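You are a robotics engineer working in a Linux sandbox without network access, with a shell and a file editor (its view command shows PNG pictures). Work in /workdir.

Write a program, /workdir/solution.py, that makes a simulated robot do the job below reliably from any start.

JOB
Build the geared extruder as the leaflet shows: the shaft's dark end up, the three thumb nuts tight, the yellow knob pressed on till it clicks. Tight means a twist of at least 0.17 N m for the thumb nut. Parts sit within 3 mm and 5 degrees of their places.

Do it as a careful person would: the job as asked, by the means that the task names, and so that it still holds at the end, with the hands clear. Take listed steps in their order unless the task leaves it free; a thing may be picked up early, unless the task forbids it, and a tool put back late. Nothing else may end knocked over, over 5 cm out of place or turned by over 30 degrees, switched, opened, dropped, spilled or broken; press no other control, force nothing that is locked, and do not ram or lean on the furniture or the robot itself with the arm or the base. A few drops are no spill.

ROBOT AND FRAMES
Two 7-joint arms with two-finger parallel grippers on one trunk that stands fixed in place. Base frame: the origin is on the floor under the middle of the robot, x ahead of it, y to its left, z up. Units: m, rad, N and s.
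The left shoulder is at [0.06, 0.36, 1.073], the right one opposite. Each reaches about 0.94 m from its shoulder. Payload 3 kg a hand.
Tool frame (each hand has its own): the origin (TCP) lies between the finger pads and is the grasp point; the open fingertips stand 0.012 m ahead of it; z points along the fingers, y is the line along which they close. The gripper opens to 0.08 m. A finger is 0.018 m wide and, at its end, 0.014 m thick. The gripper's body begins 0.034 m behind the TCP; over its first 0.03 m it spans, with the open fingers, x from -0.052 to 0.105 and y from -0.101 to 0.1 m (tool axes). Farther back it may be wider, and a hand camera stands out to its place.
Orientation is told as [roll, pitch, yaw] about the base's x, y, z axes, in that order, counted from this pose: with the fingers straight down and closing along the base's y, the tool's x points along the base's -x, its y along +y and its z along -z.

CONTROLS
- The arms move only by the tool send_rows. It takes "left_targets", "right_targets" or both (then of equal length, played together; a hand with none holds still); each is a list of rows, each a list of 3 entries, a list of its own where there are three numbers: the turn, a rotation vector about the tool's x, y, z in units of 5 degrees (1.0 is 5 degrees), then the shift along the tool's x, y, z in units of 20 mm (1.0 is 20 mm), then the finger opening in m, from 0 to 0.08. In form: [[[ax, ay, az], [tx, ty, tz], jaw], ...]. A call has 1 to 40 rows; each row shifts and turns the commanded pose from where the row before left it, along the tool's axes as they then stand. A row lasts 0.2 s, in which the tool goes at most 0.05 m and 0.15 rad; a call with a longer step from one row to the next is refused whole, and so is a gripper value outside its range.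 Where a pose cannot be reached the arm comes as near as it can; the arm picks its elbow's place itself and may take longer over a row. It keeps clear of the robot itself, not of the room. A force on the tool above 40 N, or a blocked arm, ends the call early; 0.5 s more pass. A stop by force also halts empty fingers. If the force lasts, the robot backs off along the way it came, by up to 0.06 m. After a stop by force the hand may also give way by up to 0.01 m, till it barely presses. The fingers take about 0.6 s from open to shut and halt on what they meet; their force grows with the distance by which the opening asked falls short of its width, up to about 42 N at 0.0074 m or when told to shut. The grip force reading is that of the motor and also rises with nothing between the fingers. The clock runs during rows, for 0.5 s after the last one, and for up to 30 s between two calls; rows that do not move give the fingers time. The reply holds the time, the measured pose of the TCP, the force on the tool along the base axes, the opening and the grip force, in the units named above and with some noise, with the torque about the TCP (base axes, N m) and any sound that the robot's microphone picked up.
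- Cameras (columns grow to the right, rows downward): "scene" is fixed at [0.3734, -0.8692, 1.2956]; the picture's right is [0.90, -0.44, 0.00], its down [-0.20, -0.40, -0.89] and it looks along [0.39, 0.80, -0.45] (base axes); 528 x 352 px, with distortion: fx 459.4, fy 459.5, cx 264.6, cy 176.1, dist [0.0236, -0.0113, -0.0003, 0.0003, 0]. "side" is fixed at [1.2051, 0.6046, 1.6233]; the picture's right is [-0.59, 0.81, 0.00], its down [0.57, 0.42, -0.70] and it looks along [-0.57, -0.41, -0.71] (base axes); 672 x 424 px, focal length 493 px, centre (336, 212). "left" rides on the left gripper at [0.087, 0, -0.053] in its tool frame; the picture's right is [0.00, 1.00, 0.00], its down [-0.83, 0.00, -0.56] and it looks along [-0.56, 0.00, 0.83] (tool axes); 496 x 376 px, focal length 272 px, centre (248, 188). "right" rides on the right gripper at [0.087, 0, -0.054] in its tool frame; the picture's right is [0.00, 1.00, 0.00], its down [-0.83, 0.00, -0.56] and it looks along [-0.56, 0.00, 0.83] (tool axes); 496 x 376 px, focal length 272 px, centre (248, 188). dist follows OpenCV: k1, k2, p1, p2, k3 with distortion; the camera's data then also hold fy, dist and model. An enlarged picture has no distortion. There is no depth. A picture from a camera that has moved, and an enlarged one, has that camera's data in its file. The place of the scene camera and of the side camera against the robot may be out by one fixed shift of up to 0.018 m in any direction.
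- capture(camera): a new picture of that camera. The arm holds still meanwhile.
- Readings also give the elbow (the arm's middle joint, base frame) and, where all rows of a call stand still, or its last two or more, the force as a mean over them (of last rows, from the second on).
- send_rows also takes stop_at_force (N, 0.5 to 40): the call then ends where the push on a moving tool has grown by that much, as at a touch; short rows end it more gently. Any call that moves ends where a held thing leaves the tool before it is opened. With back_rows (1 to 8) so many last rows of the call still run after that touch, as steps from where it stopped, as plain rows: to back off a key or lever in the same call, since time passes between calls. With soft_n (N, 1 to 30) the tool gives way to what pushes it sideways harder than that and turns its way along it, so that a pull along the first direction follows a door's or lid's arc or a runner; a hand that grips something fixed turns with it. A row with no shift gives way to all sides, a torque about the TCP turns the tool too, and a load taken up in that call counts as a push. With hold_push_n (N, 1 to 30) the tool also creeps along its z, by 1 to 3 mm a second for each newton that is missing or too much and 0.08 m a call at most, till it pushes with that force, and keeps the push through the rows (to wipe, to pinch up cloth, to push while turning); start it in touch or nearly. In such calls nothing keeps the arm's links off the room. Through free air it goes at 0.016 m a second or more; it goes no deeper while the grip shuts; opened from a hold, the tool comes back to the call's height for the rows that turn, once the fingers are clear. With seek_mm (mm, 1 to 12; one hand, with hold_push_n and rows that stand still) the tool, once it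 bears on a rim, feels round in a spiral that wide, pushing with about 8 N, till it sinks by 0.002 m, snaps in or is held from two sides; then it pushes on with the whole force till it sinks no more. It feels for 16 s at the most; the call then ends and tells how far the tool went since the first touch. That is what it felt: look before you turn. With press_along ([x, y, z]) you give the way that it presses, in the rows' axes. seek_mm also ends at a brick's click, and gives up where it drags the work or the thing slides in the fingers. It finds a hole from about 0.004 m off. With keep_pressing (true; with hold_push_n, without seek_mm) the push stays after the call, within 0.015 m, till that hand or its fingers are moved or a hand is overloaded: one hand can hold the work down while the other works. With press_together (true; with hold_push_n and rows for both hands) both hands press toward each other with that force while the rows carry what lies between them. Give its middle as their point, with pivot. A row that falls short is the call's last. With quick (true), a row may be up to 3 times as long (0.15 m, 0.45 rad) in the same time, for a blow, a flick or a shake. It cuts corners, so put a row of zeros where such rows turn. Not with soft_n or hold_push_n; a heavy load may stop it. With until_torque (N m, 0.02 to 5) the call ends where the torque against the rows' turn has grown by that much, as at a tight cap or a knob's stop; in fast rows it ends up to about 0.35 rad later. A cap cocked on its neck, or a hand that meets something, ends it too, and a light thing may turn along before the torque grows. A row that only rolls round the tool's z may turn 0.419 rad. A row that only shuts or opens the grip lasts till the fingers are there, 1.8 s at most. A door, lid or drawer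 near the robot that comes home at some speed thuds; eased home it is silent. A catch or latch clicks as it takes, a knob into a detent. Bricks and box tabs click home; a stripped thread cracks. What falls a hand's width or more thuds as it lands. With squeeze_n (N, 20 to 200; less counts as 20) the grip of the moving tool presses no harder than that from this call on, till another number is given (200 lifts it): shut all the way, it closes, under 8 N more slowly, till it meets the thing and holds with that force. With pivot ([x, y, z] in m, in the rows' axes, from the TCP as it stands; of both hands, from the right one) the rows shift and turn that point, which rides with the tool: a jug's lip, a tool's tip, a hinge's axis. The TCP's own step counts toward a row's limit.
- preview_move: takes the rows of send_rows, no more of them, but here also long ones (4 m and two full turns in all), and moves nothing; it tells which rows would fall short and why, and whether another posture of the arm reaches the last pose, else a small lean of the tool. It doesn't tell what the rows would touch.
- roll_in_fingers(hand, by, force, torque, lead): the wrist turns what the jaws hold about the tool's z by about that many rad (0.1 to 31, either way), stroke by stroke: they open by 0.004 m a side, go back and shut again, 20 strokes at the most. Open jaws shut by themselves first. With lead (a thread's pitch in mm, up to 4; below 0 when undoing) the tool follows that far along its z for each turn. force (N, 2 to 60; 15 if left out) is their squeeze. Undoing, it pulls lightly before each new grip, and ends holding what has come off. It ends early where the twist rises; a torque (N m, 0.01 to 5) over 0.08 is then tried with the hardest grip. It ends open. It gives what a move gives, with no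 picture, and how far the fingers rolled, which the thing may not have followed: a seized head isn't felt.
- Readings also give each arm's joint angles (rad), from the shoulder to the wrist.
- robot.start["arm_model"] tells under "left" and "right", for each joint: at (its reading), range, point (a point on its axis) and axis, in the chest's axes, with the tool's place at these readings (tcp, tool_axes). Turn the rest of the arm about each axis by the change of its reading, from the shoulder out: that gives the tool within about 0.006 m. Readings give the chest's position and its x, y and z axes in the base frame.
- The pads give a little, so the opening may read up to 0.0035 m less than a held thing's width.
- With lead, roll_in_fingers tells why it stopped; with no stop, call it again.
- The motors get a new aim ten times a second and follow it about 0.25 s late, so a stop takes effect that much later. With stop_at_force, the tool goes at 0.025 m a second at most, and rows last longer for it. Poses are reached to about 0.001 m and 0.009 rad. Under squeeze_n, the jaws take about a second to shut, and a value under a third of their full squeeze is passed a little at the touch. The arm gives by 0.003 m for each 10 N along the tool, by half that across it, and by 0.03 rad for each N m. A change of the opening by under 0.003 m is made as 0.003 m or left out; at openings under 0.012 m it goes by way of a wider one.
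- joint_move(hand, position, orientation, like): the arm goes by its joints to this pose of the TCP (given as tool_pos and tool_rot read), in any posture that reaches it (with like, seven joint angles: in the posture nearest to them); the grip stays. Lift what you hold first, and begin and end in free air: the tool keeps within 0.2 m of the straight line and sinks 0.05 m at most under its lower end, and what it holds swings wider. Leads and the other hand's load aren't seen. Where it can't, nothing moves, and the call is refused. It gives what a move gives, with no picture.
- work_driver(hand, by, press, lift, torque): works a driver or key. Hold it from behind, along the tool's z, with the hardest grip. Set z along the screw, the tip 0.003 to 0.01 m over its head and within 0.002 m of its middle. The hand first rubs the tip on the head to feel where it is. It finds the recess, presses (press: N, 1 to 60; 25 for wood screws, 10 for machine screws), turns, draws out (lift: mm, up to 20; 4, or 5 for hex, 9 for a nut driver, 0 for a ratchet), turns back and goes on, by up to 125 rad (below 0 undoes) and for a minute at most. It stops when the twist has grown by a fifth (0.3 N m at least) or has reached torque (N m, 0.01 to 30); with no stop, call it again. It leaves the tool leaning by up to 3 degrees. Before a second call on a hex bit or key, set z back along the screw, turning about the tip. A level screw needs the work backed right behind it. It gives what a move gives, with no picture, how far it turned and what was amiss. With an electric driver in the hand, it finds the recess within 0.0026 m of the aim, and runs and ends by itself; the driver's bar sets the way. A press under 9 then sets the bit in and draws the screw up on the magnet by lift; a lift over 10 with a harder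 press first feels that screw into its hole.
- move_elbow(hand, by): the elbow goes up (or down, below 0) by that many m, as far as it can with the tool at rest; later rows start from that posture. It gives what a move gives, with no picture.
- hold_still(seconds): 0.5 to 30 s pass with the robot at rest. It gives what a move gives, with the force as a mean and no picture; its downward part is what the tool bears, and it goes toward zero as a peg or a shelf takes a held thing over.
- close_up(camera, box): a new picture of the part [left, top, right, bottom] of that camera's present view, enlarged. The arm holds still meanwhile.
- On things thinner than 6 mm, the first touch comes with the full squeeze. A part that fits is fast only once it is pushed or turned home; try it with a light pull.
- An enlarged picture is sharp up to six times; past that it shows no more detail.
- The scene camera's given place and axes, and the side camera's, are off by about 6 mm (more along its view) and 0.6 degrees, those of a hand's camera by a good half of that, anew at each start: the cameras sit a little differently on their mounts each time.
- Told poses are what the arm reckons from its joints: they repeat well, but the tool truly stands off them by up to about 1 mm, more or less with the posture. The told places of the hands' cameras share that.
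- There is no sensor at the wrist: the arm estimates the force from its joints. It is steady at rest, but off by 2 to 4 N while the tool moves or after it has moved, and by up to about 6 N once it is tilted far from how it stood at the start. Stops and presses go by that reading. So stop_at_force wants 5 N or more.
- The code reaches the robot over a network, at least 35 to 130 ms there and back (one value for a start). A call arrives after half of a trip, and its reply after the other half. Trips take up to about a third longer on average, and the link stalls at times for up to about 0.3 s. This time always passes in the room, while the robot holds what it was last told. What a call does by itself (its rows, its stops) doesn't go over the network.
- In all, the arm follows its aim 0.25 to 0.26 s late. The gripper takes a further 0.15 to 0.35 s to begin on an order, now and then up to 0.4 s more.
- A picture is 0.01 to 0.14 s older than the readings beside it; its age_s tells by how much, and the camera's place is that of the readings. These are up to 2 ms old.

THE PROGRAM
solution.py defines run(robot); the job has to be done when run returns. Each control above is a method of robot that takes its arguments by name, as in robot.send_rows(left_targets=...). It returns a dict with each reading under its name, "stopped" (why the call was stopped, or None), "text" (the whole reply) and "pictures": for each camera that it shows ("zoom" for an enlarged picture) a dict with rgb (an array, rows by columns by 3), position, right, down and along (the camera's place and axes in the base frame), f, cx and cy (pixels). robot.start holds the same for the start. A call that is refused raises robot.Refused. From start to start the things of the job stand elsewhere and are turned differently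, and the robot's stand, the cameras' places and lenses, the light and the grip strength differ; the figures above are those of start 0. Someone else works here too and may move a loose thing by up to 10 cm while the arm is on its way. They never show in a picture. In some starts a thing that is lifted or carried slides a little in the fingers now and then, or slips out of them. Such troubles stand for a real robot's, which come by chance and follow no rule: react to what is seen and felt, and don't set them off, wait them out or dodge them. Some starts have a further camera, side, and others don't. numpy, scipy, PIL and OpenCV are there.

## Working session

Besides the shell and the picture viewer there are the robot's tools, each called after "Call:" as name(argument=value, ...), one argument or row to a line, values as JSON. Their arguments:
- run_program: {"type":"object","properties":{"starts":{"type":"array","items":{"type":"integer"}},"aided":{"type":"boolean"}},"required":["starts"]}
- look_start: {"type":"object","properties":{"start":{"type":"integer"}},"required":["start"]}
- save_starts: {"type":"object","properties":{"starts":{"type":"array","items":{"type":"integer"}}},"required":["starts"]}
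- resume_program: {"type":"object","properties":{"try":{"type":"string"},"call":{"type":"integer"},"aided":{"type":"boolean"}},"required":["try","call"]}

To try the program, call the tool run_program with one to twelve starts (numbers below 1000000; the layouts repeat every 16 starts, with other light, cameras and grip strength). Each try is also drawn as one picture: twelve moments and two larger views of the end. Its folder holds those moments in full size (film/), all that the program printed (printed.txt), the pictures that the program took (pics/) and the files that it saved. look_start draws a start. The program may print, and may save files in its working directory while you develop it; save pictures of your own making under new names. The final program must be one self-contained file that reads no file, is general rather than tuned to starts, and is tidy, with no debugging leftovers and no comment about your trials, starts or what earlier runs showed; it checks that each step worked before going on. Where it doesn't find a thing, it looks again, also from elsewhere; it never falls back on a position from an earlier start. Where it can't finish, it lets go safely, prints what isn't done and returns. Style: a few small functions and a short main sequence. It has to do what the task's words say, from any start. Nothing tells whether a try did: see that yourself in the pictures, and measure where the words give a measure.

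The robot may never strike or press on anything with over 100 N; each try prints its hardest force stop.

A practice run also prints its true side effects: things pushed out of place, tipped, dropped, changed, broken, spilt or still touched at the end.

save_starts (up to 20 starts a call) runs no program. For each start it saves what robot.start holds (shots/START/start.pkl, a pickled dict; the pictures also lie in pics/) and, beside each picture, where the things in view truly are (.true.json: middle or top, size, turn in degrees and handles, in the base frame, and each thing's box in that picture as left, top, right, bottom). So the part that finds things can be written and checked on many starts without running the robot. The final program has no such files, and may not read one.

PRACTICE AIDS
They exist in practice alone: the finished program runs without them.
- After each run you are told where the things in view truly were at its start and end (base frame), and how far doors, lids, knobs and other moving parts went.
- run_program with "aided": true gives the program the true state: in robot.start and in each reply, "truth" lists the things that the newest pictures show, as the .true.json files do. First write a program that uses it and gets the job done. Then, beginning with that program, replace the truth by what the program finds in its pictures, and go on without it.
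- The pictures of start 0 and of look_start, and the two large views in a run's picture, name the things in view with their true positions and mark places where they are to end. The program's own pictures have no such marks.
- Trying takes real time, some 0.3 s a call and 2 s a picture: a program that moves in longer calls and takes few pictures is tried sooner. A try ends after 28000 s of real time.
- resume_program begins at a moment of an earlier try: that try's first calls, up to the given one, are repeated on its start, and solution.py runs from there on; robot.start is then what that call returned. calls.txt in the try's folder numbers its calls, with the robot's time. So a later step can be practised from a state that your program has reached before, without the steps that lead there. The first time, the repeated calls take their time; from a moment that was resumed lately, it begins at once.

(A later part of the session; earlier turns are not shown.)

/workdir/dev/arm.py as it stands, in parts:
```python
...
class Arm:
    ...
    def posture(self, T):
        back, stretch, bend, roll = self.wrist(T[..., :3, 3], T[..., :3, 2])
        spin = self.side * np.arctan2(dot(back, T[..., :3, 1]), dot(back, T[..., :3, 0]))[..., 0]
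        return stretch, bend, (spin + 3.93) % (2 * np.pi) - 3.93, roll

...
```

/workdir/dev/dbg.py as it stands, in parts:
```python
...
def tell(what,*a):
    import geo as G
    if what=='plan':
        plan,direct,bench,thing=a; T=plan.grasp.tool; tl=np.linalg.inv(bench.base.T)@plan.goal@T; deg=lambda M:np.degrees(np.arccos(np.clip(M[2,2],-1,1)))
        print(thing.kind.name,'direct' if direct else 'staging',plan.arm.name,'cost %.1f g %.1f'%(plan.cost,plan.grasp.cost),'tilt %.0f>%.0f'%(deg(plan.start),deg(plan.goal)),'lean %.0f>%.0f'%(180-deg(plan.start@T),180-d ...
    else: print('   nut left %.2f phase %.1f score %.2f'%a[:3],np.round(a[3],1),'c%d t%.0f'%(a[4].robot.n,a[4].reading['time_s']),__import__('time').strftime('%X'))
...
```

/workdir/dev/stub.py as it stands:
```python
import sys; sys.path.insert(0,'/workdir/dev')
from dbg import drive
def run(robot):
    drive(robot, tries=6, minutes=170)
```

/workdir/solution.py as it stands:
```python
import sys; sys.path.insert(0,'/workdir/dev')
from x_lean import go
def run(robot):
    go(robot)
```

```bash
cd /workdir; cat runs/038_start0/log.txt runs/038_start1/log.txt | sed 's/  */ /g; s/\[ /[/g' | cut -c1-330
```

```text
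{'stopped': None, 'text': 'every row is in reach', 'every row is in reach': ''}
left lean 58 model [0.52 0.51 0.69 2.08] real [1.27 2.17 0.53 -0.33 1.51] err 0.7 back [0.96 1.27 -0.79 1.28 0.41] err 0.8
{'stopped': None, 'text': 'every row is in reach', 'every row is in reach': ''}
left lean -34 model [0.59 0.52 1.44 0.88] real [0.63 1.67 -1.27 0.76 1.57] err 0.4 back [1.11 1.7 -0.8 1.14 -0.19] err 0.8
{'stopped': None, 'text': 'every row is in reach', 'every row is in reach': ''}
left lean 40 model [0.68 1.58 0.83 0.55] real [0.19 1.12 0.42 1.54 0.88] err 0.5 back [0.44 1.75 -0.25 0.95 -1.5 ] err 0.5
left lean 36 model [0.58 0.54 1.53 0.99] real [0.12 1.77 0.88 0.5 1.6 ] err 0.3 back [0.24 1.72 -0.13 0.95 -0.15] err 0.4
left lean -35 model [0.7 1.83 -2.74 0.24] real [0.73 0.91 -0.3 1.83 -2.51] err 0.3 back [0.11 1.14 -0.08 1.18 0.98] err 0.3
left lean -25 model [0.5 0.62 1.68 0.73] real [-0.18 2.11 -0.63 0.58 1.62] err 0.4 back [0.29 1.8 -0.15 0.93 -0.73] err 1.0
left lean -29 model [0.54 0.96 -2.08 0.64] real [0.71 1.94 0.22 0.84 -1.82] err 0.5 back [0.18 1.62 -0.12 0.98 0.25] err 0.3
left lean 42 model [0.65 0.74 -1.48 0.97] real [0.19 1.37 -1.1 0.81 -1.46] err 0.5 back [0.41 1.01 -0.35 1.26 -1.06] err 0.4
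left lean 44 model [0.67 1.62 -0.72 0.55] real [0.13 1.22 -0.63 1.66 -0.68] err 0.8 back [0.48 1.81 -0.27 0.93 -1.77] err 0.7
left lean 38 model [0.53 0.4 -1.35 1.29] real [0.19 1.98 -1.28 0.46 -1.41] err 0.3 back [0.13 1.7 -0.07 0.95 0.65] err 0.6
left lean -59 model [0.68 1.77 -2.25 0.84] real [0.91 1.19 0.18 1.57 -1.96] err 0.5 back [0.14 1.5 -0.09 1.03 0.88] err 0.4
left lean -40 model [0.66 1.69 -2.6 0.38] real [0.68 1.27 -0.05 1.64 -2.35] err 0.3 back [0.31 1.82 -0.16 0.92 -0.79] err 0.4
left lean 30 model [0.62 1.46 0.42 0.25] real [0.12 1.51 0.18 1.45 0.46] err 0.5 back [0.32 1.83 -0.17 0.91 -1.05] err 0.4
left lean 25 model [0.68 1.54 -0.47 0.21] real [0.14 1.12 -0.3 1.54 -0.43] err 0.8 back [0.41 1.81 -0.22 0.92 -1.4 ] err 0.8
left lean 24 model [0.59 1.29 -0.48 0.24] real [0.27 1.68 -0.37 1.32 -0.4 ] err 0.7 back [0.12 1.75 -0.07 0.93 0.55] err 0.4
left lean -47 model [0.52 1.15 -2.27 0.91] real [0.54 2.02 0.73 1.03 -2.17] err 0.2 back [-0.04 1.84 0.02 0.9 0.9 ] err 0.7
left lean -30 model [0.66 0.51 -0.69 0.4 ] real [0.45 1.3 -0.22 0.49 -0.35] err 0.9 back [0.41 1.37 -0.3 1.1 -0.5 ] err 0.8
left lean 36 model [0.68 1.34 -1.07 0.62] real [0.21 1.16 -0.78 1.4 -1.01] err 0.6 back [0.17 1.01 -0.14 1.24 0.9 ] err 0.4
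left lean 32 model [0.64 1.49 0.56 0.33] real [0.23 1.4 0.19 1.47 0.64] err 0.9 back [0.36 1.65 -0.22 0.98 -0.48] err 0.4
left lean 26 model [0.65 0.47 -3.07 0.04] real [0.67 1.32 -0.88 0.64 -2.65] err 0.1 back [0.11 1.1 -0.09 1.2 1.13] err 0.4
left lean 25 model [0.6 1.37 0.26 0.13] real [0.23 1.63 0.02 1.37 0.33] err 0.7 back [0.47 1.69 -0.28 0.98 -1.24] err 0.5
left lean 30 model [0.68 1.18 -1.29 0.58] real [0.29 1.12 -0.81 1.26 -1.22] err 0.5 back [0.52 1. -0.44 1.28 -1.61] err 0.5
{'stopped': None, 'text': 'every row is in reach', 'every row is in reach': ''}
right lean -35 model [0.71 1.21 -1.67 0.65] real [0.54 0.88 0.13 1.13 -1.51] err 0.6 back [0.4 0.93 -0.34 1.29 -1.88] err 0.9
{'stopped': None, 'text': 'every row is in reach', 'every row is in reach': ''}
right lean -30 model [0.67 1.49 -2.49 0.34] real [0.43 1.25 0.05 1.46 -2.34] err 0.6 back [-0.17 1.84 0.09 0.9 0.49] err 0.5
{'stopped': None, 'text': 'every row is in reach', 'every row is in reach': ''}
right lean 58 model [0.7 1.58 1.05 0.94] real [0.15 0.92 0.81 1.54 1.08] err 0.6 back [0.05 1.68 -0.03 0.96 -0.07] err 0.2
right lean 31 model [0.55 0.4 -1.82 0.84] real [0.09 1.87 -0.88 0.43 -1.81] err 0.6 back [0.08 1.77 -0.05 0.93 -0.7 ] err 0.3
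right lean -62 model [0.69 1.95 -2.32 0.77] real [0.58 1.05 0.38 1.82 -2.15] err 0.7 back [0.41 1.57 -0.27 1.02 -2.2 ] err 0.3
right lean 48 model [0.56 0.32 -0.94 1.85] real [-0.3 1.87 -1.57 0.22 -1.14] err 0.6 back [0.41 1.67 -0.25 0.98 -2.61] err 0.5
right lean 60 model [0.67 1.63 -0.88 0.89] real [-0.12 1.2 -0.81 1.6 -0.92] err 0.4 back [0.23 1.32 -0.17 1.11 -1.23] err 0.2
right lean -47 model [0.64 1.28 -2.09 0.87] real [0.53 1.48 0.52 1.13 -1.94] err 0.3 back [0.09 1.66 -0.05 0.97 -0.81] err 0.6
right lean -56 model [0.61 1.51 -2.3 0.86] real [0.35 1.59 0.69 1.41 -2.22] err 0.3 back [-0.07 1.79 0.04 0.92 -0.13] err 0.6
right lean 30 model [0.62 1.45 -0.43 0.25] real [-0.05 1.53 -0.22 1.44 -0.45] err 0.7 back [0.26 1.81 -0.14 0.91 -2.47] err 0.3
 [call 108 says: right hand out of reach, approached as far as the arm can: row 11 (row 11: the arm is stretched; short by 0.016 m and 0.105 rad)]
 [call 110 says: right hand out of reach, approached as far as the arm can: row 5 (row 5: the arm is stretched; short by 0.033 m and 0.279 rad)]
right lean 24 model [0.63 0.96 1.42 0.51] real [-0.05 1.49 0.53 0.96 1.41] err 0.3 back [-0.06 0.52 0.16 1.42 0.9 ] err 33.0
 recovered [0.07 0.08 -0.23 2.03 0.02 1.03 -0.81] [0. -0. -0. -0. -0. -0.]
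right lean 25 model [0.66 0.59 -2.64 0.25] real [0.35 1.23 -0.64 0.67 -2.46] err 0.4 back [0.1 1.21 -0.08 1.15 -0.44] err 0.6
right lean 39 model [0.59 1.31 -0.79 0.61] real [-0.06 1.68 -0.58 1.29 -0.81] err 0.7 back [0.09 1.66 -0.05 0.96 -0.83] err 0.4
right lean 55 model [0.56 0.79 -0.96 1.46] real [-0.21 1.84 -1.36 0.71 -1. ] err 0.8 back [0.18 1.46 -0.12 1.05 -1.15] err 0.2
right lean 54 model [0.7 1.63 1.02 0.85] real [-0.01 0.87 0.86 1.64 1.02] err 0.3 back [-0.03 1.83 0.02 0.9 -0.98] err 0.5
right lean 24 model [0.51 0.79 -1.26 0.62] real [0.03 2.03 -0.63 0.79 -1.25] err 0.3 back [0.24 1.68 -0.14 0.96 -2.09] err 0.5
right lean 61 model [0.51 0.35 -0.01 3.13] real [-0.91 2.07 2.84 0.42 0.74] err 1.0 back [-0.44 1.81 0.24 0.93 0.65] err 1.0
right lean 44 model [0.6 1.25 -0.9 0.78] real [-0.12 1.66 -0.72 1.21 -0.93] err 0.2 back [0.18 1.67 -0.11 0.96 -1.9 ] err 0.5
right lean -40 model [0.62 0.3 1.22 0.97] real [-0.43 1.62 -0.13 0.18 0.63] err 0.4 back [-0.1 0.99 0.08 1.25 0.29] err 0.5
right lean 31 model [0.6 1.08 -1.09 0.61] real [-0.22 1.63 -0.48 1.03 -1.16] err 0.2 back [-0.42 1.82 0.22 0.92 0.39] err 0.7
right lean 37 model [0.65 0.72 1.62 0.83] real [-0.12 1.38 0.94 0.76 1.58] err 0.7 back [-0.21 1.59 0.14 1. 0.39] err 0.4
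right lean -57 model [0.69 1.85 -2.3 0.75] real [0.35 1.09 0.52 1.75 -2.21] err 0.6 back [-0.39 1.76 0.22 0.95 0.9 ] err 0.4
{'stopped': None, 'text': 'right hand would fall short: row 2, 3, 4 (row 2: the arm is stretched; short by 0.043 m and 0.0 rad; no clear posture reaches the last pose from here)', 'right hand would fall short': 'row 2, 3, 4 (row 2: the arm is stretched; short by 0.043 m and 0.0 rad; no clear posture reaches the last pose from he
{'stopped': None, 'text': 'every row is in reach', 'every row is in reach': ''}
left lean -25 model [0.65 0.53 -0.46 0.24] real [0.22 1.4 -0.04 0.52 -0.31] err 0.5 back [0.34 1.54 -0.23 1.02 -1.07] err 0.2
{'stopped': None, 'text': 'every row is in reach', 'every row is in reach': ''}
left lean 35 model [0.59 1.32 0.72 0.5 ] real [-0.01 1.68 0.5 1.32 0.72] err 0.5 back [0.02 1.83 -0.01 0.91 -0.17] err 0.6
 [call 11 says: left hand out of reach, approached as far as the arm can: row 10 (row 10: the arm is stretched; short by 0.014 m and 0.035 rad)]
{'stopped': None, 'text': 'every row is in reach', 'every row is in reach': ''}
 [call 14 says: left hand out of reach, approached as far as the arm can: row 3 (row 3: the arm is stretched; short by 0.005 m and 0.035 rad)]
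left lean -28 model [0.63 0.62 -1.17 0.58] real [0.39 1.52 0.15 0.55 -0.93] err 0.4 back [0.21 0.56 -0.17 1.4 -0.96] err 5.1
 recovered [0. 0.08 -0.16 2.03 0.02 1.04 -0.81] [-0. -0. 0. -0. -0. 0.]
left lean -37 model [0.61 0.36 1.17 0.85] real [-0.33 1.63 -0.36 0.26 0.85] err 0.7 back [-0.01 1.38 0.01 1.08 0.56] err 0.4
left lean 43 model [0.65 1.29 1.04 0.78] real [0.13 1.33 0.69 1.25 1.07] err 0.7 back [-0.12 1.5 0.08 1.03 1.06] err 0.7
left lean 27 model [0.66 1.46 -0.59 0.29] real [0.1 1.28 -0.35 1.47 -0.56] err 0.3 back [0.03 1.41 -0.02 1.06 0.18] err 1.0
left lean 46 model [0.61 1.04 -1.08 0.97] real [0. 1.6 -0.97 1.04 -1.09] err 0.7 back [0.05 1.34 -0.03 1.1 0.24] err 0.7
left lean -31 model [0.6 0.3 0.57 0.4 ] real [-0.12 1.65 -0.18 0.28 0.41] err 0.7 back [0.05 1.47 -0.04 1.04 0.22] err 0.5
left lean -32 model [0.69 1.68 -2.73 0.23] real [0.61 1.09 -0.2 1.67 -2.53] err 1.0 back [-0.01 1.38 0.01 1.08 0.68] err 0.3
left lean 37 model [0.66 1.67 0.36 0.24] real [0.02 1.31 0.23 1.66 0.36] err 0.6 back [0.16 1.66 -0.09 0.97 -0.77] err 0.5
left lean -27 model [0.53 0.52 1.43 0.73] real [-0.49 1.99 -0.31 0.43 1.16] err 0.5 back [0.32 1.84 -0.16 0.9 -2.43] err 0.5
left lean 42 model [0.46 0.58 -1.02 1.38] real [-0.07 2.25 -1.33 0.56 -1.06] err 0.8 back [0.14 1.84 -0.07 0.9 -1.6 ] err 0.4
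left lean 51 model [0.47 0.73 0.83 1.52] real [0.16 2.22 1.48 0.7 0.85] err 0.6 back [0.01 1.73 -0.01 0.94 0.26] err 0.6
left lean 49 model [0.53 0.65 -1.02 1.44] real [-0.1 1.96 -1.38 0.62 -1.06] err 0.5 back [0.13 1.8 -0.07 0.92 -0.81] err 0.5
left lean -32 model [0.61 1.28 -2.3 0.51] real [0.57 1.59 0.16 1.19 -2.09] err 0.5 back [0.14 1.64 -0.09 0.98 -0.33] err 1.2
left lean -25 model [0.58 0.77 1.62 0.6 ] real [-0.28 1.76 -0.39 0.71 1.51] err 0.4 back [0.05 1.2 -0.04 1.15 0.55] err 0.5
left lean -36 model [0.58 0.36 -1.4 1.02] real [0.47 1.83 0.39 0.22 -0.98] err 0.6 back [0.45 1.72 -0.27 0.96 -2.15] err 0.4
left lean 38 model [0.5 0.33 -1.21 1.49] real [0.08 2.12 -1.35 0.35 -1.37] err 0.2 back [0.53 1.52 -0.36 1.06 -2.48] err 0.2
left lean 41 model [0.58 0.96 -1.11 0.92] real [-0.02 1.72 -0.91 0.95 -1.13] err 0.9 back [-0.03 1.83 0.02 0.9 -0.01] err 0.5
left lean 57 model [0.6 1.26 0.89 1.06] real [0.25 1.64 0.93 1.18 0.95] err 0.7 back [0.24 1.63 -0.15 0.98 -0.7 ] err 0.2
left lean 60 model [0.47 1.07 0.71 1.36] real [0.12 2.18 1.33 1.04 0.73] err 0.6 back [0.11 1.79 -0.06 0.92 -0.29] err 0.5
left lean -57 model [0.44 0.37 -2.61 2.37] real [0.54 2.32 2.33 0.34 -2.59] err 0.7 back [0.04 1.8 -0.02 0.92 -0.44] err 0.9
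{'stopped': None, 'text': 'every row is in reach', 'every row is in reach': ''}
right lean -53 model [0.46 0.84 -2.25 1.41] real [0.63 2.26 1.3 0.72 -2.21] err 0.4 back [0.21 1.79 -0.12 0.92 -0.77] err 0.5
{'stopped': None, 'text': 'every row is in reach', 'every row is in reach': ''}
right lean 29 model [0.58 1.04 -1.07 0.58] real [0.1 1.72 -0.63 1.06 -1.04] err 0.6 back [0.39 1.84 -0.21 0.91 -2.34] err 0.8
{'stopped': None, 'text': 'every row is in reach', 'every row is in reach': ''}
right lean 55 model [0.62 0.36 0.94 1.9 ] real [0.48 1.6 1.5 0.15 1.11] err 0.3 back [0.44 1.58 -0.29 1.02 -1.67] err 0.5
right lean 30 model [0.59 1.23 0.79 0.46] real [0.09 1.7 0.41 1.21 0.81] err 0.5 back [0.44 1.79 -0.25 0.93 -2.09] err 0.1
right lean -29 model [0.66 1.3 -2.18 0.47] real [0.51 1.33 0.09 1.24 -2. ] err 0.6 back [0.01 1.81 -0.01 0.92 0.38] err 0.7
right lean -36 model [0.62 1.61 -2.86 0.2 ] real [0.51 1.52 -0.06 1.59 -2.68] err 0.7 back [-0.03 1.84 0.02 0.9 0.19] err 0.8
right lean 51 model [0.66 0.71 1.34 1.23] real [0.36 1.35 0.9 0.56 1.46] err 0.7 back [0.07 1.48 -0.05 1.03 0.75] err 1.0
right lean 39 model [0.69 1.86 0.24 0.16] real [0.08 1.02 0.11 1.85 0.26] err 0.7 back [0.42 1.78 -0.23 0.94 -1.86] err 0.4
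right lean -58 model [0.71 1.75 -2.07 0.9 ] real [0.65 0.85 0.36 1.61 -1.93] err 0.3 back [0.27 1.81 -0.14 0.91 -1.16] err 0.3
right lean -59 model [0.68 2.16 -2.81 0.31] real [0.55 1.14 0.04 2.12 -2.59] err 0.4 back [0.07 1.83 -0.04 0.91 -0.13] err 0.7
right lean 46 model [0.49 0.38 0.85 1.87] real [0.26 2.17 1.73 0.32 0.95] err 0.4 back [-0.02 1.84 0.01 0.9 0.43] err 0.6
right lean -56 model [0.71 2.05 -2.42 0.61] real [0.61 0.9 0.19 1.95 -2.24] err 0.7 back [0.38 1.79 -0.2 0.93 -1.77] err 0.7
right lean 26 model [0.58 0.32 -3.16 0.01] real [0.57 1.69 -0.77 0.44 -2.67] err 0.5 back [-0.05 1.78 0.03 0.92 0.84] err 0.5
right lean -29 model [0.59 0.42 -1.04 0.64] real [0.33 1.73 0.21 0.35 -0.76] err 0.4 back [0.27 1.78 -0.14 0.93 -1.14] err 0.3
right lean 39 model [0.7 1.87 -0.39 0.26] real [0.13 0.92 -0.35 1.88 -0.35] err 0.3 back [-0.01 1.44 0.01 1.05 1.15] err 0.7
right lean 32 model [0.63 1.18 1.07 0.6 ] real [0.19 1.46 0.47 1.14 1.13] err 0.5 back [0.21 1.12 -0.16 1.19 0.09] err 0.3
right lean 37 model [0.54 0.47 -1.41 1.16] real [-0.01 1.92 -1.1 0.47 -1.46] err 0.6 back [-0.02 1.84 0.01 0.9 0.26] err 0.4
right lean 27 model [0.64 0.89 1.58 0.57] real [-0.02 1.4 0.59 0.9 1.57] err 0.5 back [0.5 1.6 -0.33 1.02 -2.02] err 0.4
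right lean -59 model [0.67 1.37 -2.03 1.05] real [0.85 1.25 0.35 1.11 -1.76] err 0.6 back [0.26 1.17 -0.21 1.17 -0.62] err 0.6
right lean 33 model [0.47 0.33 -1.36 1.31] real [0.01 2.22 -1.18 0.34 -1.48] err 0.7 back [0.11 1.79 -0.05 0.92 -0.38] err 0.6
right lean -55 model [0.65 1.83 -2.51 0.59] real [0.47 1.39 0.35 1.74 -2.36] err 1.0 back [0.37 1.83 -0.19 0.91 -2.45] err 0.6
right lean 30 model [0.71 1.77 0.53 0.27] real [0.1 0.76 0.19 1.76 0.56] err 0.9 back [0.38 1.04 -0.31 1.24 -1.64] err 0.3
{'stopped': None, 'text': 'right hand would fall short: row 2, 3, 4 (row 2: the arm is stretched; short by 0.043 m and 0.0 rad; no clear posture reaches the last pose from here)', 'right hand would fall short': 'row 2, 3, 4 (row 2: the arm is stretched; short by 0.043 m and 0.0 rad; no clear posture reaches the last pose from he
```

```bash
cd /workdir; cp dev/stub.py solution.py; dev/lg 037_start86 "checkpoint 6 " | grep -v "feel" | head -70
```

```text
== checkpoint 6 call 358 t 677
long spacer direct left cost 6.5 g 2.0 tilt 91>0 lean 47>44 w14 tcp [-11.1 0. 26.8] z 0.0 closing 112 call 358
 f073_spacer score 0.51 moved [-1.57 -0.61 -0.83] tilt 90.1
 [call 367 says: left (row 23: joint 7 at its end; short by 0.003 m and 0.14 rad)]
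 [call 369 says: left (row 1: joint 7 at its end; short by 0.004 m and 0.0 rad)]
 f075_spacer score 0.37 moved [-0.02 -0.1 -9.18] tilt 58.1
 in hand [0.37 6.03 6.92] [-0.37 4.41 0.58]
 [call 372 says: left (row 4: joint 7 at its end; short by 0.005 m and 0.122 rad)]
 [call 373 says: left (row 1: joint 7 at its end; short by 0.011 m and 0.122 rad)]
The long spacer: the arm does not get there.
 set down [0. 0.3 0.4] [0. 0. 0.] F [0.7, 0.6, 0.4] w 0.0124 g31 c375
 [call 378 says: left (row 12: joint 5, 7 at its end; short by 0.009 m and 0.175 rad)]
 [call 381 says: left (row 2: joint 5, 7 at its end; short by 0.03 m and 0.227 rad)]
 [call 384 says: left (row 2: joint 5, 7 at its end; short by 0.03 m and 0.227 rad)]
 v076_spacer score 0.80 weight 20 at [647.5 -90.2 747.6] tilt 87.9 low 0.0
long spacer direct right cost 6.4 g 2.0 tilt 88>0 lean 44>44 w14 tcp [-11.1 0. 33.8] z 0.0 closing 165 call 386
 [call 387 says: left (row 2: joint 5, 7 at its end; short by 0.03 m and 0.244 rad)]
 [call 390 says: left (row 2: joint 5, 7 at its end; short by 0.03 m and 0.227 rad)]
 f077_spacer score 0.36 moved [-0.17 -0.22 -0.06] tilt 89.4
 [call 397 says: left (row 2: joint 5, 7 at its end; short by 0.015 m and 0.122 rad)]
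 [call 398 says: right (row 14: joint 7 at its end; short by 0.002 m and 0.052 rad)]
 [call 399 says: right (row 1: joint 7 at its end; short by 0.004 m and 0.052 rad)]
 [call 401 says: left (row 2: joint 5, 7 at its end; short by 0.015 m and 0.122 rad)]
 [call 402 says: right (row 20: the arm would meet the other arm; short by 0.007 m and 0.052 rad)]
 f079_spacer score 0.45 moved [0.17 0.17 0.42] tilt 21.5
 in hand [-0.25 0.34 -0.21] [0.27 -8.06 0.11]
 [call 405 says: left (row 2: joint 5, 7 at its end; short by 0.015 m and 0.122 rad)]
 lined 2 [0.5 0.3 -0.4] [0.3 -0.2 -0. ] F [0.6, -0.8, 1.2] w 0.0124 g31 c412
 slid [-0.9 0.8 42.5] [-0.2 -0. -0. ] F [-1.6, -1.5, 0.3] w 0.0124 g31 c413
 [call 419 says: right (row 2: the arm would meet the other arm; short by 0.003 m and 0.0 rad)]
 slid [-0.1 -0.1 36.8] [-0.1 -0.3 -0.1] F [-3.1, 1.2, 8.4] w 0.0124 g31 c419
 [call 424 says: right (row 5: the arm would meet the other arm; short by 0.003 m and 0.0 rad)]
 slid [-0.3 -0.5 15.8] [-0.2 -0. 0.1] F [-1.6, 2.0, 3.6] w 0.0124 g31 c424
 [call 426 says: right (row 2: the arm would meet the other arm; short by 0.004 m and 0.0 rad)]
 slid [0.3 0.1 8.8] [-0.1 0. -0.1] F [-3.2, 1.4, 3.7] w 0.0124 g32 c426
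 [call 427 says: right (row 1: the arm would meet the robot's body; short by 0.0 m and 0.0 rad)]
 [call 428 says: right (row 4: the arm would meet the robot's body; short by 0.001 m and 0.0 rad)]
 [call 429 says: right (row 1: the arm would meet the robot's body; short by 0.001 m and 0.0 rad)]
 [call 432 says: left (row 2: joint 5, 7 at its end; short by 0.015 m and 0.122 rad)]
 [call 435 says: left (row 2: joint 5, 7 at its end; short by 0.015 m and 0.122 rad)]
 f081_spacer score 0.48 moved [0.01 -0.21 -0.2 ] tilt 5.2
 in hand [0.07 -0.2 0.2 ] [-0.79 -5.15 0.54]
 [call 439 says: left (row 2: joint 5, 7 at its end; short by 0.015 m and 0.122 rad)]
 lined 7 [0.2 -0.1 -0.2] [0.2 -0.1 0.2] F [0.2, -0.4, 1.4] w 0.0124 g31 c441
 slid [-0. 0.6 45.9] [0.1 -0.1 0.1] F [-1.0, -1.6, 1.6] w 0.0124 g32 c442
 [call 453 says: left (row 2: joint 5, 7 at its end; short by 0.015 m and 0.105 rad)]
 [call 456 says: left (row 2: joint 5, 7 at its end; short by 0.015 m and 0.122 rad)]
 f083_spacer score 0.60 moved [0.03 0.04 0.02] tilt 1.7
 in hand [-0.02 0.05 -0.01] [1.52 0. -0.86]
 [call 460 says: left (row 2: joint 5, 7 at its end; short by 0.015 m and 0.122 rad)]
 lined 7 [0. -0.1 -0.1] [0.2 0.2 -0. ] F [0.3, -0.5, 1.1] w 0.0124 g31 c462
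 slid [-0.1 0.7 45.9] [-0.2 -0.2 -0.1] F [-0.6, -0.2, 1.4] w 0.0124 g31 c463
The long spacer: it does not slide on.
 [call 474 says: left (row 2: joint 5, 7 at its end; short by 0.015 m and 0.105 rad)]
 [call 475 says: right (row 3: the arm would meet the other arm; short by 0.004 m and 0.0 rad)]
 [call 476 says: right (row 1: the arm would meet the other arm; short by 0.046 m and 0.0 rad)]
The long spacer: the arm does not get there.
 [call 477 says: left (row 2: joint 5, 7 at its end; short by 0.015 m and 0.122 rad)]
 [call 478 says: right (row 2: the arm would meet the other arm; short by 0.035 m and 0.0 rad)]
 [call 479 says: right (row 1: the arm would meet the other arm; short by 0.047 m and 0.0 rad)]
The long spacer: the arm does not get there.
 [call 480 says: left (row 2: joint 5, 7 at its end; short by 0.015 m and 0.122 rad)]
 [call 481 says: right (row 2: the arm would meet the other arm; short by 0.035 m and 0.0 rad)]
 [call 482 says: right (row 1: the arm would meet the other arm; short by 0.047 m and 0.0 rad)]
The long spacer: the arm does not get there.
 [call 483 says: left (row 2: joint 5, 7 at its end; short by 0.015 m and 0.122 rad)]
 [call 484 says: right (row 2: the arm would meet the other arm; short by 0.035 m and 0.0 rad)]
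 [call 485 says: right (row 1: the arm would meet the other arm; short by 0.047 m and 0.0 rad)]
The long spacer: the arm does not get there.
FAILED Traceback (most recent call last):
```

```bash
cd /workdir/dev; python3 - <<'E'
s=open('dbg.py').read()
s=s.replace("""'call',getattr(plan.arm.robot,'n',0),""","""'post',np.round(plan.arm.posture(plan.start@T),2).tolist(),np.round(plan.arm.posture(plan.goal@T),2).tolist(),'call',getattr(plan.arm.robot,'n',0),""")
open('dbg.py','w').write(s)
E
python3 t_plan.py odd 5 11 13 6 15 12 | grep -v costs | sed 's/  */ /g; s/ call.*//'
```

```text
layout 5 [795. -15. 798.]
pinion staging right cost 9.1 g 3.7 tilt 104>23 lean 52>29 w14 tcp [-12.3 0. 17.7] z -54.2 closing -90 post [0.55, 0.58, -0.52, 2.09] [0.55, 0.58, -2.08, 1.0]
pinion direct left cost 2.1 g 1.4 tilt 0>0 lean 8>8 w14 tcp [-1.7 0. 24.5] z 1.0 closing 123 post [0.63, 0.59, -0.06, 0.01] [0.7, 0.95, -0.63, 0.09]
idler bridge direct right cost 3.2 g 0.9 tilt 48>0 lean 27>22 w70 tcp [ 2.1 -0. 36.5] z 0.0 closing -90 post [0.66, 0.93, -0.8, 0.61] [0.69, 0.94, -1.48, 0.45]
thumb nut direct right cost 6.3 g 4.2 tilt 41>0 lean 29>12 w23 tcp [ 9.7 2.6 20.9] z 51.6 closing 15 post [0.7, 0.69, -1.25, 0.6] [0.64, 0.69, -2.93, 0.06]
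layout 11 [795. -65. 798.]
pinion staging right cost 9.2 g 3.7 tilt 105>23 lean 53>29 w14 tcp [-12.3 0. 17.7] z -54.2 closing -90 post [0.54, 0.55, -0.43, 2.29] [0.55, 0.58, -2.09, 1.0]
pinion direct right cost 2.4 g 1.4 tilt 0>0 lean 8>8 w14 tcp [-1.6 -0.6 24.5] z 1.0 closing -117 post [0.56, 0.58, -1.78, 0.26] [0.7, 0.95, -0.75, 0.11]
idler bridge direct right cost 3.8 g 1.1 tilt 47>0 lean 39>8 w70 tcp [ 1.7 -0. 35.1] z 0.0 closing -90 post [0.59, 0.36, 0.67, 1.71] [0.69, 0.99, -1.33, 0.16]
layout 13 [795. 35. 798.]
pinion staging right cost 9.5 g 3.7 tilt 106>23 lean 54>29 w14 tcp [-12.3 0. 17.7] z -54.2 closing -90 post [0.61, 0.76, -0.75, 1.62] [0.61, 0.54, -1.77, 0.92]
pinion direct left cost 1.8 g 1.2 tilt 0>0 lean 4>4 w14 tcp [-0.9 0. 24. ] z 1.0 closing 123 post [0.58, 0.65, -2.06, 0.11] [0.69, 0.98, -0.66, 0.05]
thumb nut staging right cost 6.9 g 1.7 tilt 17>0 lean 35>52 w23 tcp [ 4.6 1.2 19.1] z -58.0 closing -90 post [0.71, 0.38, -2.65, 0.34] [0.64, 1.4, -0.61, 0.74]
thumb nut direct left cost 1.3 g 0.9 tilt 0>0 lean 4>4 w23 tcp [-0.8 -0.2 17.4] z 51.6 closing 165 post [0.68, 0.81, 0.2, 0.02] [0.69, 1.0, 0.21, 0.02]
thumb nut staging right cost 17.8 g 4.7 tilt 47>12 lean 28>50 w23 tcp [ 5.7 1.5 23.5] z -56.6 closing -75 post [0.71, 0.49, -1.89, 0.21] [0.6, 1.18, -0.66, 0.92]
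thumb nut direct left cost 1.2 g 0.9 tilt 0>0 lean 4>4 w23 tcp [-0.8 -0.2 17.4] z 51.6 closing -165 post [0.68, 0.82, 0.48, 0.04] [0.68, 0.99, 0.64, 0.05]
layout 6 [795. -15. 798.]
long spacer direct left cost 5.7 g 2.0 tilt 90>0 lean 46>44 w14 tcp [-11.1 0. 26.8] z 0.0 closing 105 post [0.68, 0.67, -1.27, 1.21] [0.66, 0.71, -1.85, 1.13]
idler bridge direct right cost 3.8 g 0.9 tilt 74>0 lean 58>16 w70 tcp [ 0.9 -0. 38. ] z 0.0 closing -90 post [0.58, 0.47, -0.26, 2.69] [0.7, 0.98, -1.37, 0.32]
thumb nut direct right cost 3.3 g 1.3 tilt 58>0 lean 54>4 w23 tcp [-3.3 -0.9 18.6] z 51.6 closing -165 post [0.51, 0.53, -0.18, 2.78] [0.67, 0.95, 0.18, 0.01]
thumb nut direct right cost 2.8 g 1.0 tilt 62>0 lean 40>22 w23 tcp [-4.5 -1.2 17.8] z 51.6 closing -135 post [0.64, 1.07, 0.86, 0.81] [0.68, 0.64, -0.42, 0.18]
layout 15 [ 795. -115. 798.]
long spacer direct left cost 5.8 g 2.0 tilt 90>0 lean 46>44 w14 tcp [-11.1 0. 33.8] z 0.0 closing 112 post [0.69, 0.66, -1.34, 1.18] [0.68, 0.53, -1.62, 1.13]
thumb nut direct right cost 1.7 g 1.1 tilt 16>0 lean 8>8 w23 tcp [ 0.7 0.2 17.9] z 51.6 closing -135 post [0.58, 0.63, 1.27, 0.24] [0.68, 0.93, -0.44, 0.07]
knob direct right cost 2.7 g 2.2 tilt 7>0 lean 1>8 w25 tcp [ 5.3 2.2 19.5] z 48.5 closing 158 post [0.62, 0.71, -0.43, 0.01] [0.67, 0.91, 0.79, 0.12]
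layout 12 [795. -15. 798.]
pinion staging left cost 9.1 g 3.7 tilt 103>23 lean 51>29 w14 tcp [-12.3 0. 17.7] z -54.2 closing 90 post [0.53, 0.52, -0.4, 2.33] [0.54, 0.6, -2.16, 0.98]
pinion direct left cost 2.1 g 1.4 tilt 0>0 lean 8>8 w14 tcp [-1.7 0. 24.5] z 1.0 closing 123 post [0.56, 0.69, -2.51, 0.15] [0.7, 0.95, -0.63, 0.09]
```

```bash
cd /workdir/dev; python3 st.py 037 slid push; ./lg 037_start93 "checkpoint 6 " | head -50
```

```text
1 80:1.3f3 81:1.4f7 83:0.6f1 84:0.4 85:0.9f2 86:0.8f3 90:0.7f1 91:2.1f7 93:1.1f1 94:1.1f3 95:1.2f3
2 80:-0.1 81:0.2 83:-0.3 84:0.8 85:0.4 86:0.3 90:0.0 91:-0.0 93:0.5 94:0.2 95:0.3
3 80:0.6 81:0.6 83:-0.6 84:-0.4 85:0.9 86:0.7 90:-0.8 91:0.2 93:-1.8 94:0.6 95:-0.2
4 80:-0.5 81:0.5 83:0.4 84:0.1 86:-0.0 90:-0.0 91:20.4f2 91:1.7f3 93:11.2f3 94:-0.0 95:19.6f1 95:10.3f2 95:1.7f3
5 80:-0.7 81:0.1 83:0.6 84:-0.4 86:0.6 90:0.2 93:0.3 94:0.4 95:-1.3
6 80:16.4f1 80:0.4 81:-1.3 83:-1.2 84:24.0f1 84:3.8f7 84:-0.2 86:22.4f7 86:-0.0 90:-0.1 93:0.8 94:-0.7 95:0.7
7 80:1.1 81:0.1 83:0.5 84:0.3 86:42.5f5 86:36.8f4 86:15.8f1 86:8.8 86:45.9f7 86:45.9f7 90:0.6 93:41.9f7 94:0.5 95:0.5
8 80:1.0 81:0.6 83:-0.1 84:0.3 90:0.0 94:0.3 95:0.7
9 80:0.5 81:1.1f3 83:1.3f4 84:0.9f1 90:1.0f3 94:1.1f1 95:1.5f4
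10 80:1.7f3 81:0.4 83:-0.0 84:0.2 90:0.5 94:0.4 95:0.4
11 80:0.8f2 81:0.6f1 83:0.8f2 84:0.2 90:0.8f1 94:0.7f1 95:0.7f1
12 80:1.6f7 80:0.8f3 81:0.5 83:0.3 84:-0.2 90:0.1 94:0.2 95:0.9f2
13 80:0.0 81:-0.5 83:0.3 84:0.2 90:1.0f7 94:-0.2 95:1.0f3
14 80:0.8f3 81:1.4f7 81:1.9f7 81:2.0f7 81:1.1f3 83:0.5 84:0.6f3 90:1.3f7 90:1.0f7 94:0.2 95:0.9f7 95:1.1f6
15 80:2.6f2 81:-0.4 83:-0.6 84:-0.8 94:-0.1 95:3.3f2
1 80: 4.7 0.3 | 81: 5.0 0.5 | 83: 4.6 -0.0 | 84: 5.3 0.4 | 85: 4.8 0.4 | 86: 4.8 3.7 0.4 | 90: 5.3 0.4 | 91: 4.3 0.2 | 93: 4.7 0.3 | 94: 4.4 0.3 | 95: 4.9 0.3
9 80: 8.3 0.6 | 81: 8.1 0.7 | 83: 7.8 4.9 0.5 | 84: 8.2 0.6 | 90: 8.0 1.4 1.0 | 94: 7.8 0.2 | 95: 8.2 1.1 1.0 1.1 0.9
11 80: 2.3 0.5 | 81: 2.8 0.5 | 83: 3.1 2.0 0.7 | 84: 3.1 0.2 | 90: 2.6 0.1 | 94: 2.2 0.5 | 95: 5.5 4.9 4.3 3.8 3.1 3.2 2.5 2.0 1.2 0.0
15 80: -0.4 | 81: -0.3 | 83: -0.2 | 84: -0.2 | 94: -0.4 | 95: -0.2
== checkpoint 6 call 367 t 656
long spacer direct left cost 1.4 g 0.8 tilt 0>0 lean 16>16 w14 tcp [-0.9 0. 26. ] z -0.0 closing 105 call 367
 f069_spacer score 0.50 moved [0.26 0.34 -1.5 ] tilt 0.7
 f071_spacer score 0.59 moved [-0.18 0.04 -0.49] tilt 7.8
 in hand [0.22 -0.16 0.45] [0.24 8.1 -0.25]
 lined 7 [-0. 0.1 -0.6] [-0. -0.1 -0.4] F [-0.8, -0.8, -0.1] w 0.0133 g32 c382
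 slid [0.4 -0.1 41.9] [0. -0.1 -0.3] F [0.6, -0.8, 0.4] w 0.0133 g31 c383
 feel [0.3 0.2 -0.2] [-0.1 0. 0.4] F [-2.0, 0.1, 10.9] w 0.0133 g32 c384
 feel [0.2 0. -0.3] [0.1 -0. 0. ] F [0.0, -1.0, 5.8] w 0.0133 g32 c385
 feel [-0.1 0.7 -0.6] [-0. -0.1 0. ] F [3.8, -1.3, 6.0] w 0.0133 g32 c386
 feel [0.3 -0.3 -0.5] [0.2 0.1 -0.1] F [1.1, 1.9, 4.7] w 0.0133 g32 c387
 feel [1.4 -0.4 -0.7] [-0.2 0.1 -0.1] F [-1.1, -0.8, 5.4] w 0.0133 g32 c388
 feel [-1.1 1.4 -1.8] [-0.3 -0.3 -0. ] F [3.2, -1.7, 5.2] w 0.0133 g32 c389
 feel [-1.1 -0.3 -2. ] [0.4 -0.1 0.3] F [2.9, 0.9, 5.5] w 0.0133 g32 c390
 f072_base score 0.34 moved [-1.79 4.63 0.73] tilt 0.5
 f073_base score 0.23 moved [-1.83 5.81 0.06] tilt 0.2
The long spacer: the base is not where it was.
 set down [0.3 -0.7 0.4] [0.3 0. 0.2] F [0.8, -1.3, 2.4] w 0.0129 g32 c399
 v074_spacer score 0.71 weight 15 at [642.4 95.9 757.9] tilt 0.0 low 1.2
long spacer direct left cost 0.9 g 0.7 tilt 0>0 lean 4>4 w14 tcp [-0.9 0. 31.6] z 0.0 closing 120 call 407
 f075_spacer score 0.57 moved [0.16 -0.01 -0.04] tilt 0.1
 [call 416 says: heard: thud]
 [call 416 stopped: stopped in row 8 (left hand): the held thing left the tool]
The long spacer: stopped in row 8 (left hand): the held thing left the tool; the commanded pose is now the measured one.
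 [call 417 says: heard: thud, thud, thud, thud]
 v076_spacer score 0.29 weight -5 at [690.8 78.3 757.7] tilt 96.0 low 9.1
 v078_spacer score 0.48 weight 19 at [946. 194.4 756.2] tilt 83.5 low 7.4
The long spacer: no way to take it.
 v079_spacer score 0.53 weight 6 at [948.5 194.8 754.8] tilt 89.4 low 7.6
 v081_spacer score 0.28 weight -8 at [696.9 75.8 750.2] tilt 84.5 low 1.6
 v082_spacer score 0.50 weight 21 at [946.3 194.4 755.6] tilt 84.1 low 6.9
The long spacer: no way to take it.
 v083_spacer score 0.47 weight 10 at [942. 204.4 772.6] tilt 0.9 low 15.8
 [call 517 says: left (row 4: the arm is stretched; short by 0.011 m and 0.0 rad)]
 v085_spacer score 0.33 weight -2 at [702.5 75.3 744.1] tilt 94.5 low -4.3
 v086_spacer score 0.29 weight -7 at [696.8 28.2 751.3] tilt 84.6 low 2.8
 v087_spacer score 0.52 weight 23 at [946.5 193.7 755.3] tilt 89.0 low 8.0
The long spacer: no way to take it.
 v088_spacer score 0.47 weight 7 at [947.5 204.7 769.1] tilt 1.6 low 12.2
 v090_spacer score 0.51 weight 22 at [946.5 194.1 755.3] tilt 86.6 low 7.4
The long spacer: no way to take it.
FAILED Traceback (most recent call last):
 File "/workdir/dev/dbg.py", line 125, in drive
 W.mount(b,W.STEPS[k],tries); checkpoint(b,robot,k+1); print('wall',time.strftime('%X'))
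 ~~~~~~~^^^^^^^^^^^^^^^^^^^^
 File "/workdir/dev/work.py", line 529, in mount
 raise Trouble("the %s could not be mounted" % seat.kind.name)
bench.Trouble: the long spacer could not be mounted

06:05:31 290.175903566
```

```bash
cd /workdir/dev; ./lg 037_start84 "checkpoint 12 " | head -75 | grep -v "_nut score"
```

```text
== checkpoint 12 call 682 t 1196
thumb nut direct right cost 1.1 g 0.8 tilt 0>0 lean 0>0 w23 tcp [0. 0. 16.8] z 51.6 closing -105 call 682
 in hand [0.18 0.14 0.33] [0.1 0.49 -0.28]
 lined 7 [-0.1 0. -0.4] [-0.1 -0.1 -0.1] F [-0.8, -0.5, -0.8] w 0.0226 g36 c697
 slid [0.7 0. 0.2] [0.3 0. -0. ] F [-2.1, 0.1, 1.1] w 0.0224 g36 c698
 started [1.5 0.9 5.9] [0.6 0.4 95.2] F [0.0, -0.5, 1.6] w 0.0224 g36 c699
 seated at [0.31 -0.28 6.21]
 strokes right span 160 pitch 8 [-1.67 -0.45 17.93]
 nut left 5.75 phase 21.2 score 0.59 [-0.1 -0. ] c710 t1239 06:28:32
 nut left 4.57 phase 8.6 score 0.58 [-0.2 -0. ] c721 t1266 06:30:30
 nut left 2.83 phase 26.5 score 0.60 [-0.2 -0.1] c732 t1293 06:32:53
 nut left 1.48 phase 12.5 score 0.64 [-0.2 0. ] c743 t1317 06:34:50
 nut left 0.49 phase 4.9 score 0.53 [-0. -0.] c754 t1341 06:36:42
The thumb nut: the arm does not get there.
 seated at [0.13 0.06 0.33]
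 strokes right span 160 pitch 8 [-1.67 -0.45 17.93]
 nut left 0.22 phase 5.0 score 0.57 [0. -0.] c770 t1360 06:37:10
 nut left 0.16 phase 20.0 score 0.63 [-0.1 -0.1] c775 t1370 06:37:44
 nut left -0.08 phase 3.8 score 0.68 [0. -0.] c780 t1377 06:38:10
 nut left -0.02 phase 4.7 score 0.43 [0.1 -0. ] c785 t1385 06:38:43
 nut left 0.17 phase 17.5 score 0.63 [-0. -0.] c790 t1393 06:39:19
 nut left 0.19 phase 19.0 score 0.48 [-0.1 -0. ] c795 t1400 06:39:52
 nut left 0.10 phase 19.4 score 0.50 [0.1 -0. ] c800 t1407 06:40:21
 twist [0.15, -0.3, 0.16] > [0.03, -0.11, 0.28] [-0.7 0.5 0.5] [0.1 0.1 -30. ] F [0.3, -1.2, 1.6] w 0.0224 g36 c803
 seated at [0.28 0.1 0.13]
== checkpoint 13 call 809 t 1420
thumb nut direct right cost 1.3 g 0.9 tilt 0>0 lean 8>8 w23 tcp [-1.7 -0.4 17.9] z 51.6 closing -135 call 809
 in hand [0.53 0.16 3.4 ] [-0.3 0.55 -2.29]
 lined 3 [0. -0.2 -0.3] [-0.2 -0.1 0.2] F [-1.3, -0.3, -0.9] w 0.0218 g36 c828
 slid [-0.2 0.3 0.6] [-0.1 -0.1 0.2] F [-2.9, 0.4, 1.0] w 0.0218 g36 c829
 feel [0. 0.3 0.5] [-0.1 -0.1 -0. ] F [-5.5, -1.0, 9.4] w 0.0218 g36 c830
 feel [0.4 0.2 0.6] [0.1 0.2 0.2] F [-5.0, 0.7, 7.2] w 0.0218 g36 c831
 feel [-0.2 0.1 0.5] [0.3 -0.3 -0.3] F [-1.8, 2.3, 5.9] w 0.0218 g36 c832
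 started [-1.4 -1.2 6.4] [-0.4 0.1 64.8] F [-1.5, -1.4, 3.1] w 0.0218 g36 c833
 seated at [-0.22 0.19 6.09]
 strokes right span 140 pitch 8 [-1.67 -0.45 16.43]
 nut left 6.49 phase 15.1 score 0.62 [-0. 0.] c844 t1471 06:43:05
 nut left 5.25 phase 0.5 score 0.54 [0.3 -0.1] c855 t1497 06:44:32
 nut left 3.89 phase 16.6 score 0.59 [0. -0.] c866 t1520 06:46:11
 nut left 2.82 phase 2.2 score 0.62 [0.3 -0.1] c877 t1544 06:47:41
 nut left 1.76 phase 20.5 score 0.55 [0.1 0. ] c888 t1568 06:49:22
 nut left 0.88 phase 25.9 score 0.48 [0. -0.] c899 t1588 06:50:48
 nut left 1.07 phase 27.7 score 0.45 [-0.3 0.1] c908 t1603 06:51:52
 [call 911 stopped: stopped in row 4 (right hand): the torque grew by the amount asked]
 twist [0.0, -0.15, 0.18] > [0.04, -0.23, 0.14] [-0.2 0.6 2.3] [0.3 -0. -1.2] F [-2.6, -1.2, -0.5] w 0.0229 g36 c911
 seated at [-0.34 0.27 0.21]
```

```bash
cd /workdir; grep -h -B1 "^   twist" runs/03[67]*/log.txt | grep -v "^--\|nut left" | sed 's/  */ /g; s/stopped: stopped//; s/: the torque grew by the amount asked//; s/ c[0-9]* t[0-9]*//' | cut -c1-140; grep -l "roll_in" runs/*/calls.txt | head -20; grep -h "crack" runs/*/log.txt runs/*/printed.txt | head
```

```text
 [call 812  in row 2 (right hand)]
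 twist [0.01, 0.02, 0.15] > [-0.08, -0.07, -0.06] [-2.1 -0.2 3.8] [ 0.1 -0.1 2.7] F [2.0, 3.3, -2.0] w 0.0219 g36 
 [call 895  in row 6 (right hand)]
 twist [-0.08, -0.04, -0.02] > [-0.02, 0.01, -0.02] [-0.5 0.5 0.6] [ 0.2 0.1 -7.4] F [2.2, 0.0, -1.3] w 0.0222 g36 
 twist [0.03, -0.3, 0.02] > [-0.11, -0.23, 0.22] [-0.7 0.9 1.6] [ 0.2 -0.3 -29.7] F [-1.8, 1.6, 4.5] w 0.0223 g36 
 [call 622  in row 3 (right hand)]
 twist [0.23, 0.16, 0.15] > [0.3, 0.15, 0.11] [-0.1 -0.5 -0.1] [-0.1 -0.3 -0.5] F [-0.6, -2.2, 0.7] w 0.0224 g32 
 [call 706  in row 4 (right hand)]
 twist [0.27, 0.13, 0.02] > [0.45, -0.14, -0.09] [ 0.3 -0.8 -0.2] [ 0.3 0.1 -2.8] F [-0.9, -4.1, 1.8] w 0.0224 g32 
 [call 958  in row 10 (right hand)]
 twist [0.31, 0.1, 0.15] > [0.32, 0.17, 0.03] [-1.3 -0.6 0.5] [ -0.2 0. -14.3] F [0.6, -2.4, 1.1] w 0.0224 g29 
 [call 665  in row 12 (left hand)]
 twist [-0.06, -0.01, 0.07] > [-0.17, -0.09, -0.11] [-0.1 0.6 2.1] [ 0.1 -0. -17.7] F [0.2, 2.9, 0.3] w 0.0222 g29 
 [call 825  in row 3 (left hand)]
 twist [-0.14, 0.1, 0.14] > [0.02, 0.12, 0.01] [-0.2 0.4 -0.3] [ 0. 0.2 -0.3] F [0.8, 1.4, 0.5] w 0.0222 g34 
 [call 922  in row 4 (left hand)]
 twist [-0.11, 0.06, 0.04] > [-0.14, 0.01, 0.01] [-0.5 0.5 -0.4] [-0. 0.1 -0.8] F [-1.6, 3.6, -1.2] w 0.0229 g32 
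 twist [0.25, -0.28, 0.04] > [0.1, -0.17, 0.28] [-0.9 0.4 0.8] [ 0.1 -0.3 -29.7] F [2.8, -1.6, 1.6] w 0.0224 g37 
 twist [0.15, -0.3, 0.16] > [0.03, -0.11, 0.28] [-0.7 0.5 0.5] [ 0.1 0.1 -30. ] F [0.3, -1.2, 1.6] w 0.0224 g36 
 [call 911  in row 4 (right hand)]
 twist [0.0, -0.15, 0.18] > [0.04, -0.23, 0.14] [-0.2 0.6 2.3] [ 0.3 -0. -1.2] F [-2.6, -1.2, -0.5] w 0.0229 g36 
 [call 710  in row 14 (right hand)]
 twist [-0.22, -0.11, -0.16] > [-0.12, -0.03, -0.09] [-1. 0.7 1.8] [ 0.2 -0.5 -23.7] F [-0.6, 2.0, 1.9] w 0.023 g34 
 [call 836  in row 3 (right hand)]
 twist [-0.29, -0.02, -0.13] > [-0.28, 0.22, -0.22] [-0.4 -0.9 0.2] [-0. -0.1 -0.8] F [2.2, 0.3, 1.1] w 0.023 g34 
 twist [-0.31, -0.14, 0.13] > [-0.25, 0.18, 0.14] [0.2 2.4 5.9] [ -0.2 -0.3 -29.4] F [-0.5, 1.6, 8.6] w 0.0225 g37 
 [call 902  in row 3 (right hand)]
 twist [-0.28, 0.05, -0.05] > [0.05, 0.04, 0.0] [-0.6 0.4 0. ] [-0.1 0.1 -0.6] F [0.7, -0.8, -1.9] w 0.0222 g37 
 [call 1033  in row 7 (left hand)]
 twist [0.07, -0.2, 0.04] > [0.15, -0.04, -0.03] [-0.8 -0. 1. ] [-0.2 -0. -7.6] F [-1.2, -0.2, 0.3] w 0.0222 g37 
 [call 826  in row 3 (right hand)]
 twist [0.08, -0.72, 0.12] > [0.09, -0.41, -0.1] [-0.2 0.6 2.2] [ 0.1 -0. -0.4] F [-2.0, -3.8, 2.7] w 0.0223 g37 
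 [call 911  in row 3 (right hand)]
 twist [0.14, -0.57, 0.22] > [-0.18, -0.16, 0.12] [ 0.8 -0.8 -0.3] [ 0.2 -0.1 -1.2] F [0.4, -3.1, 1.4] w 0.0229 g37 
 [call 1076  in row 3 (right hand)]
 twist [0.02, -0.46, 0.09] > [0.14, -0.18, 0.2] [0.3 1.4 1.2] [-0. -0.3 -0.2] F [-1.9, -1.8, 2.6] w 0.0223 g37 
```

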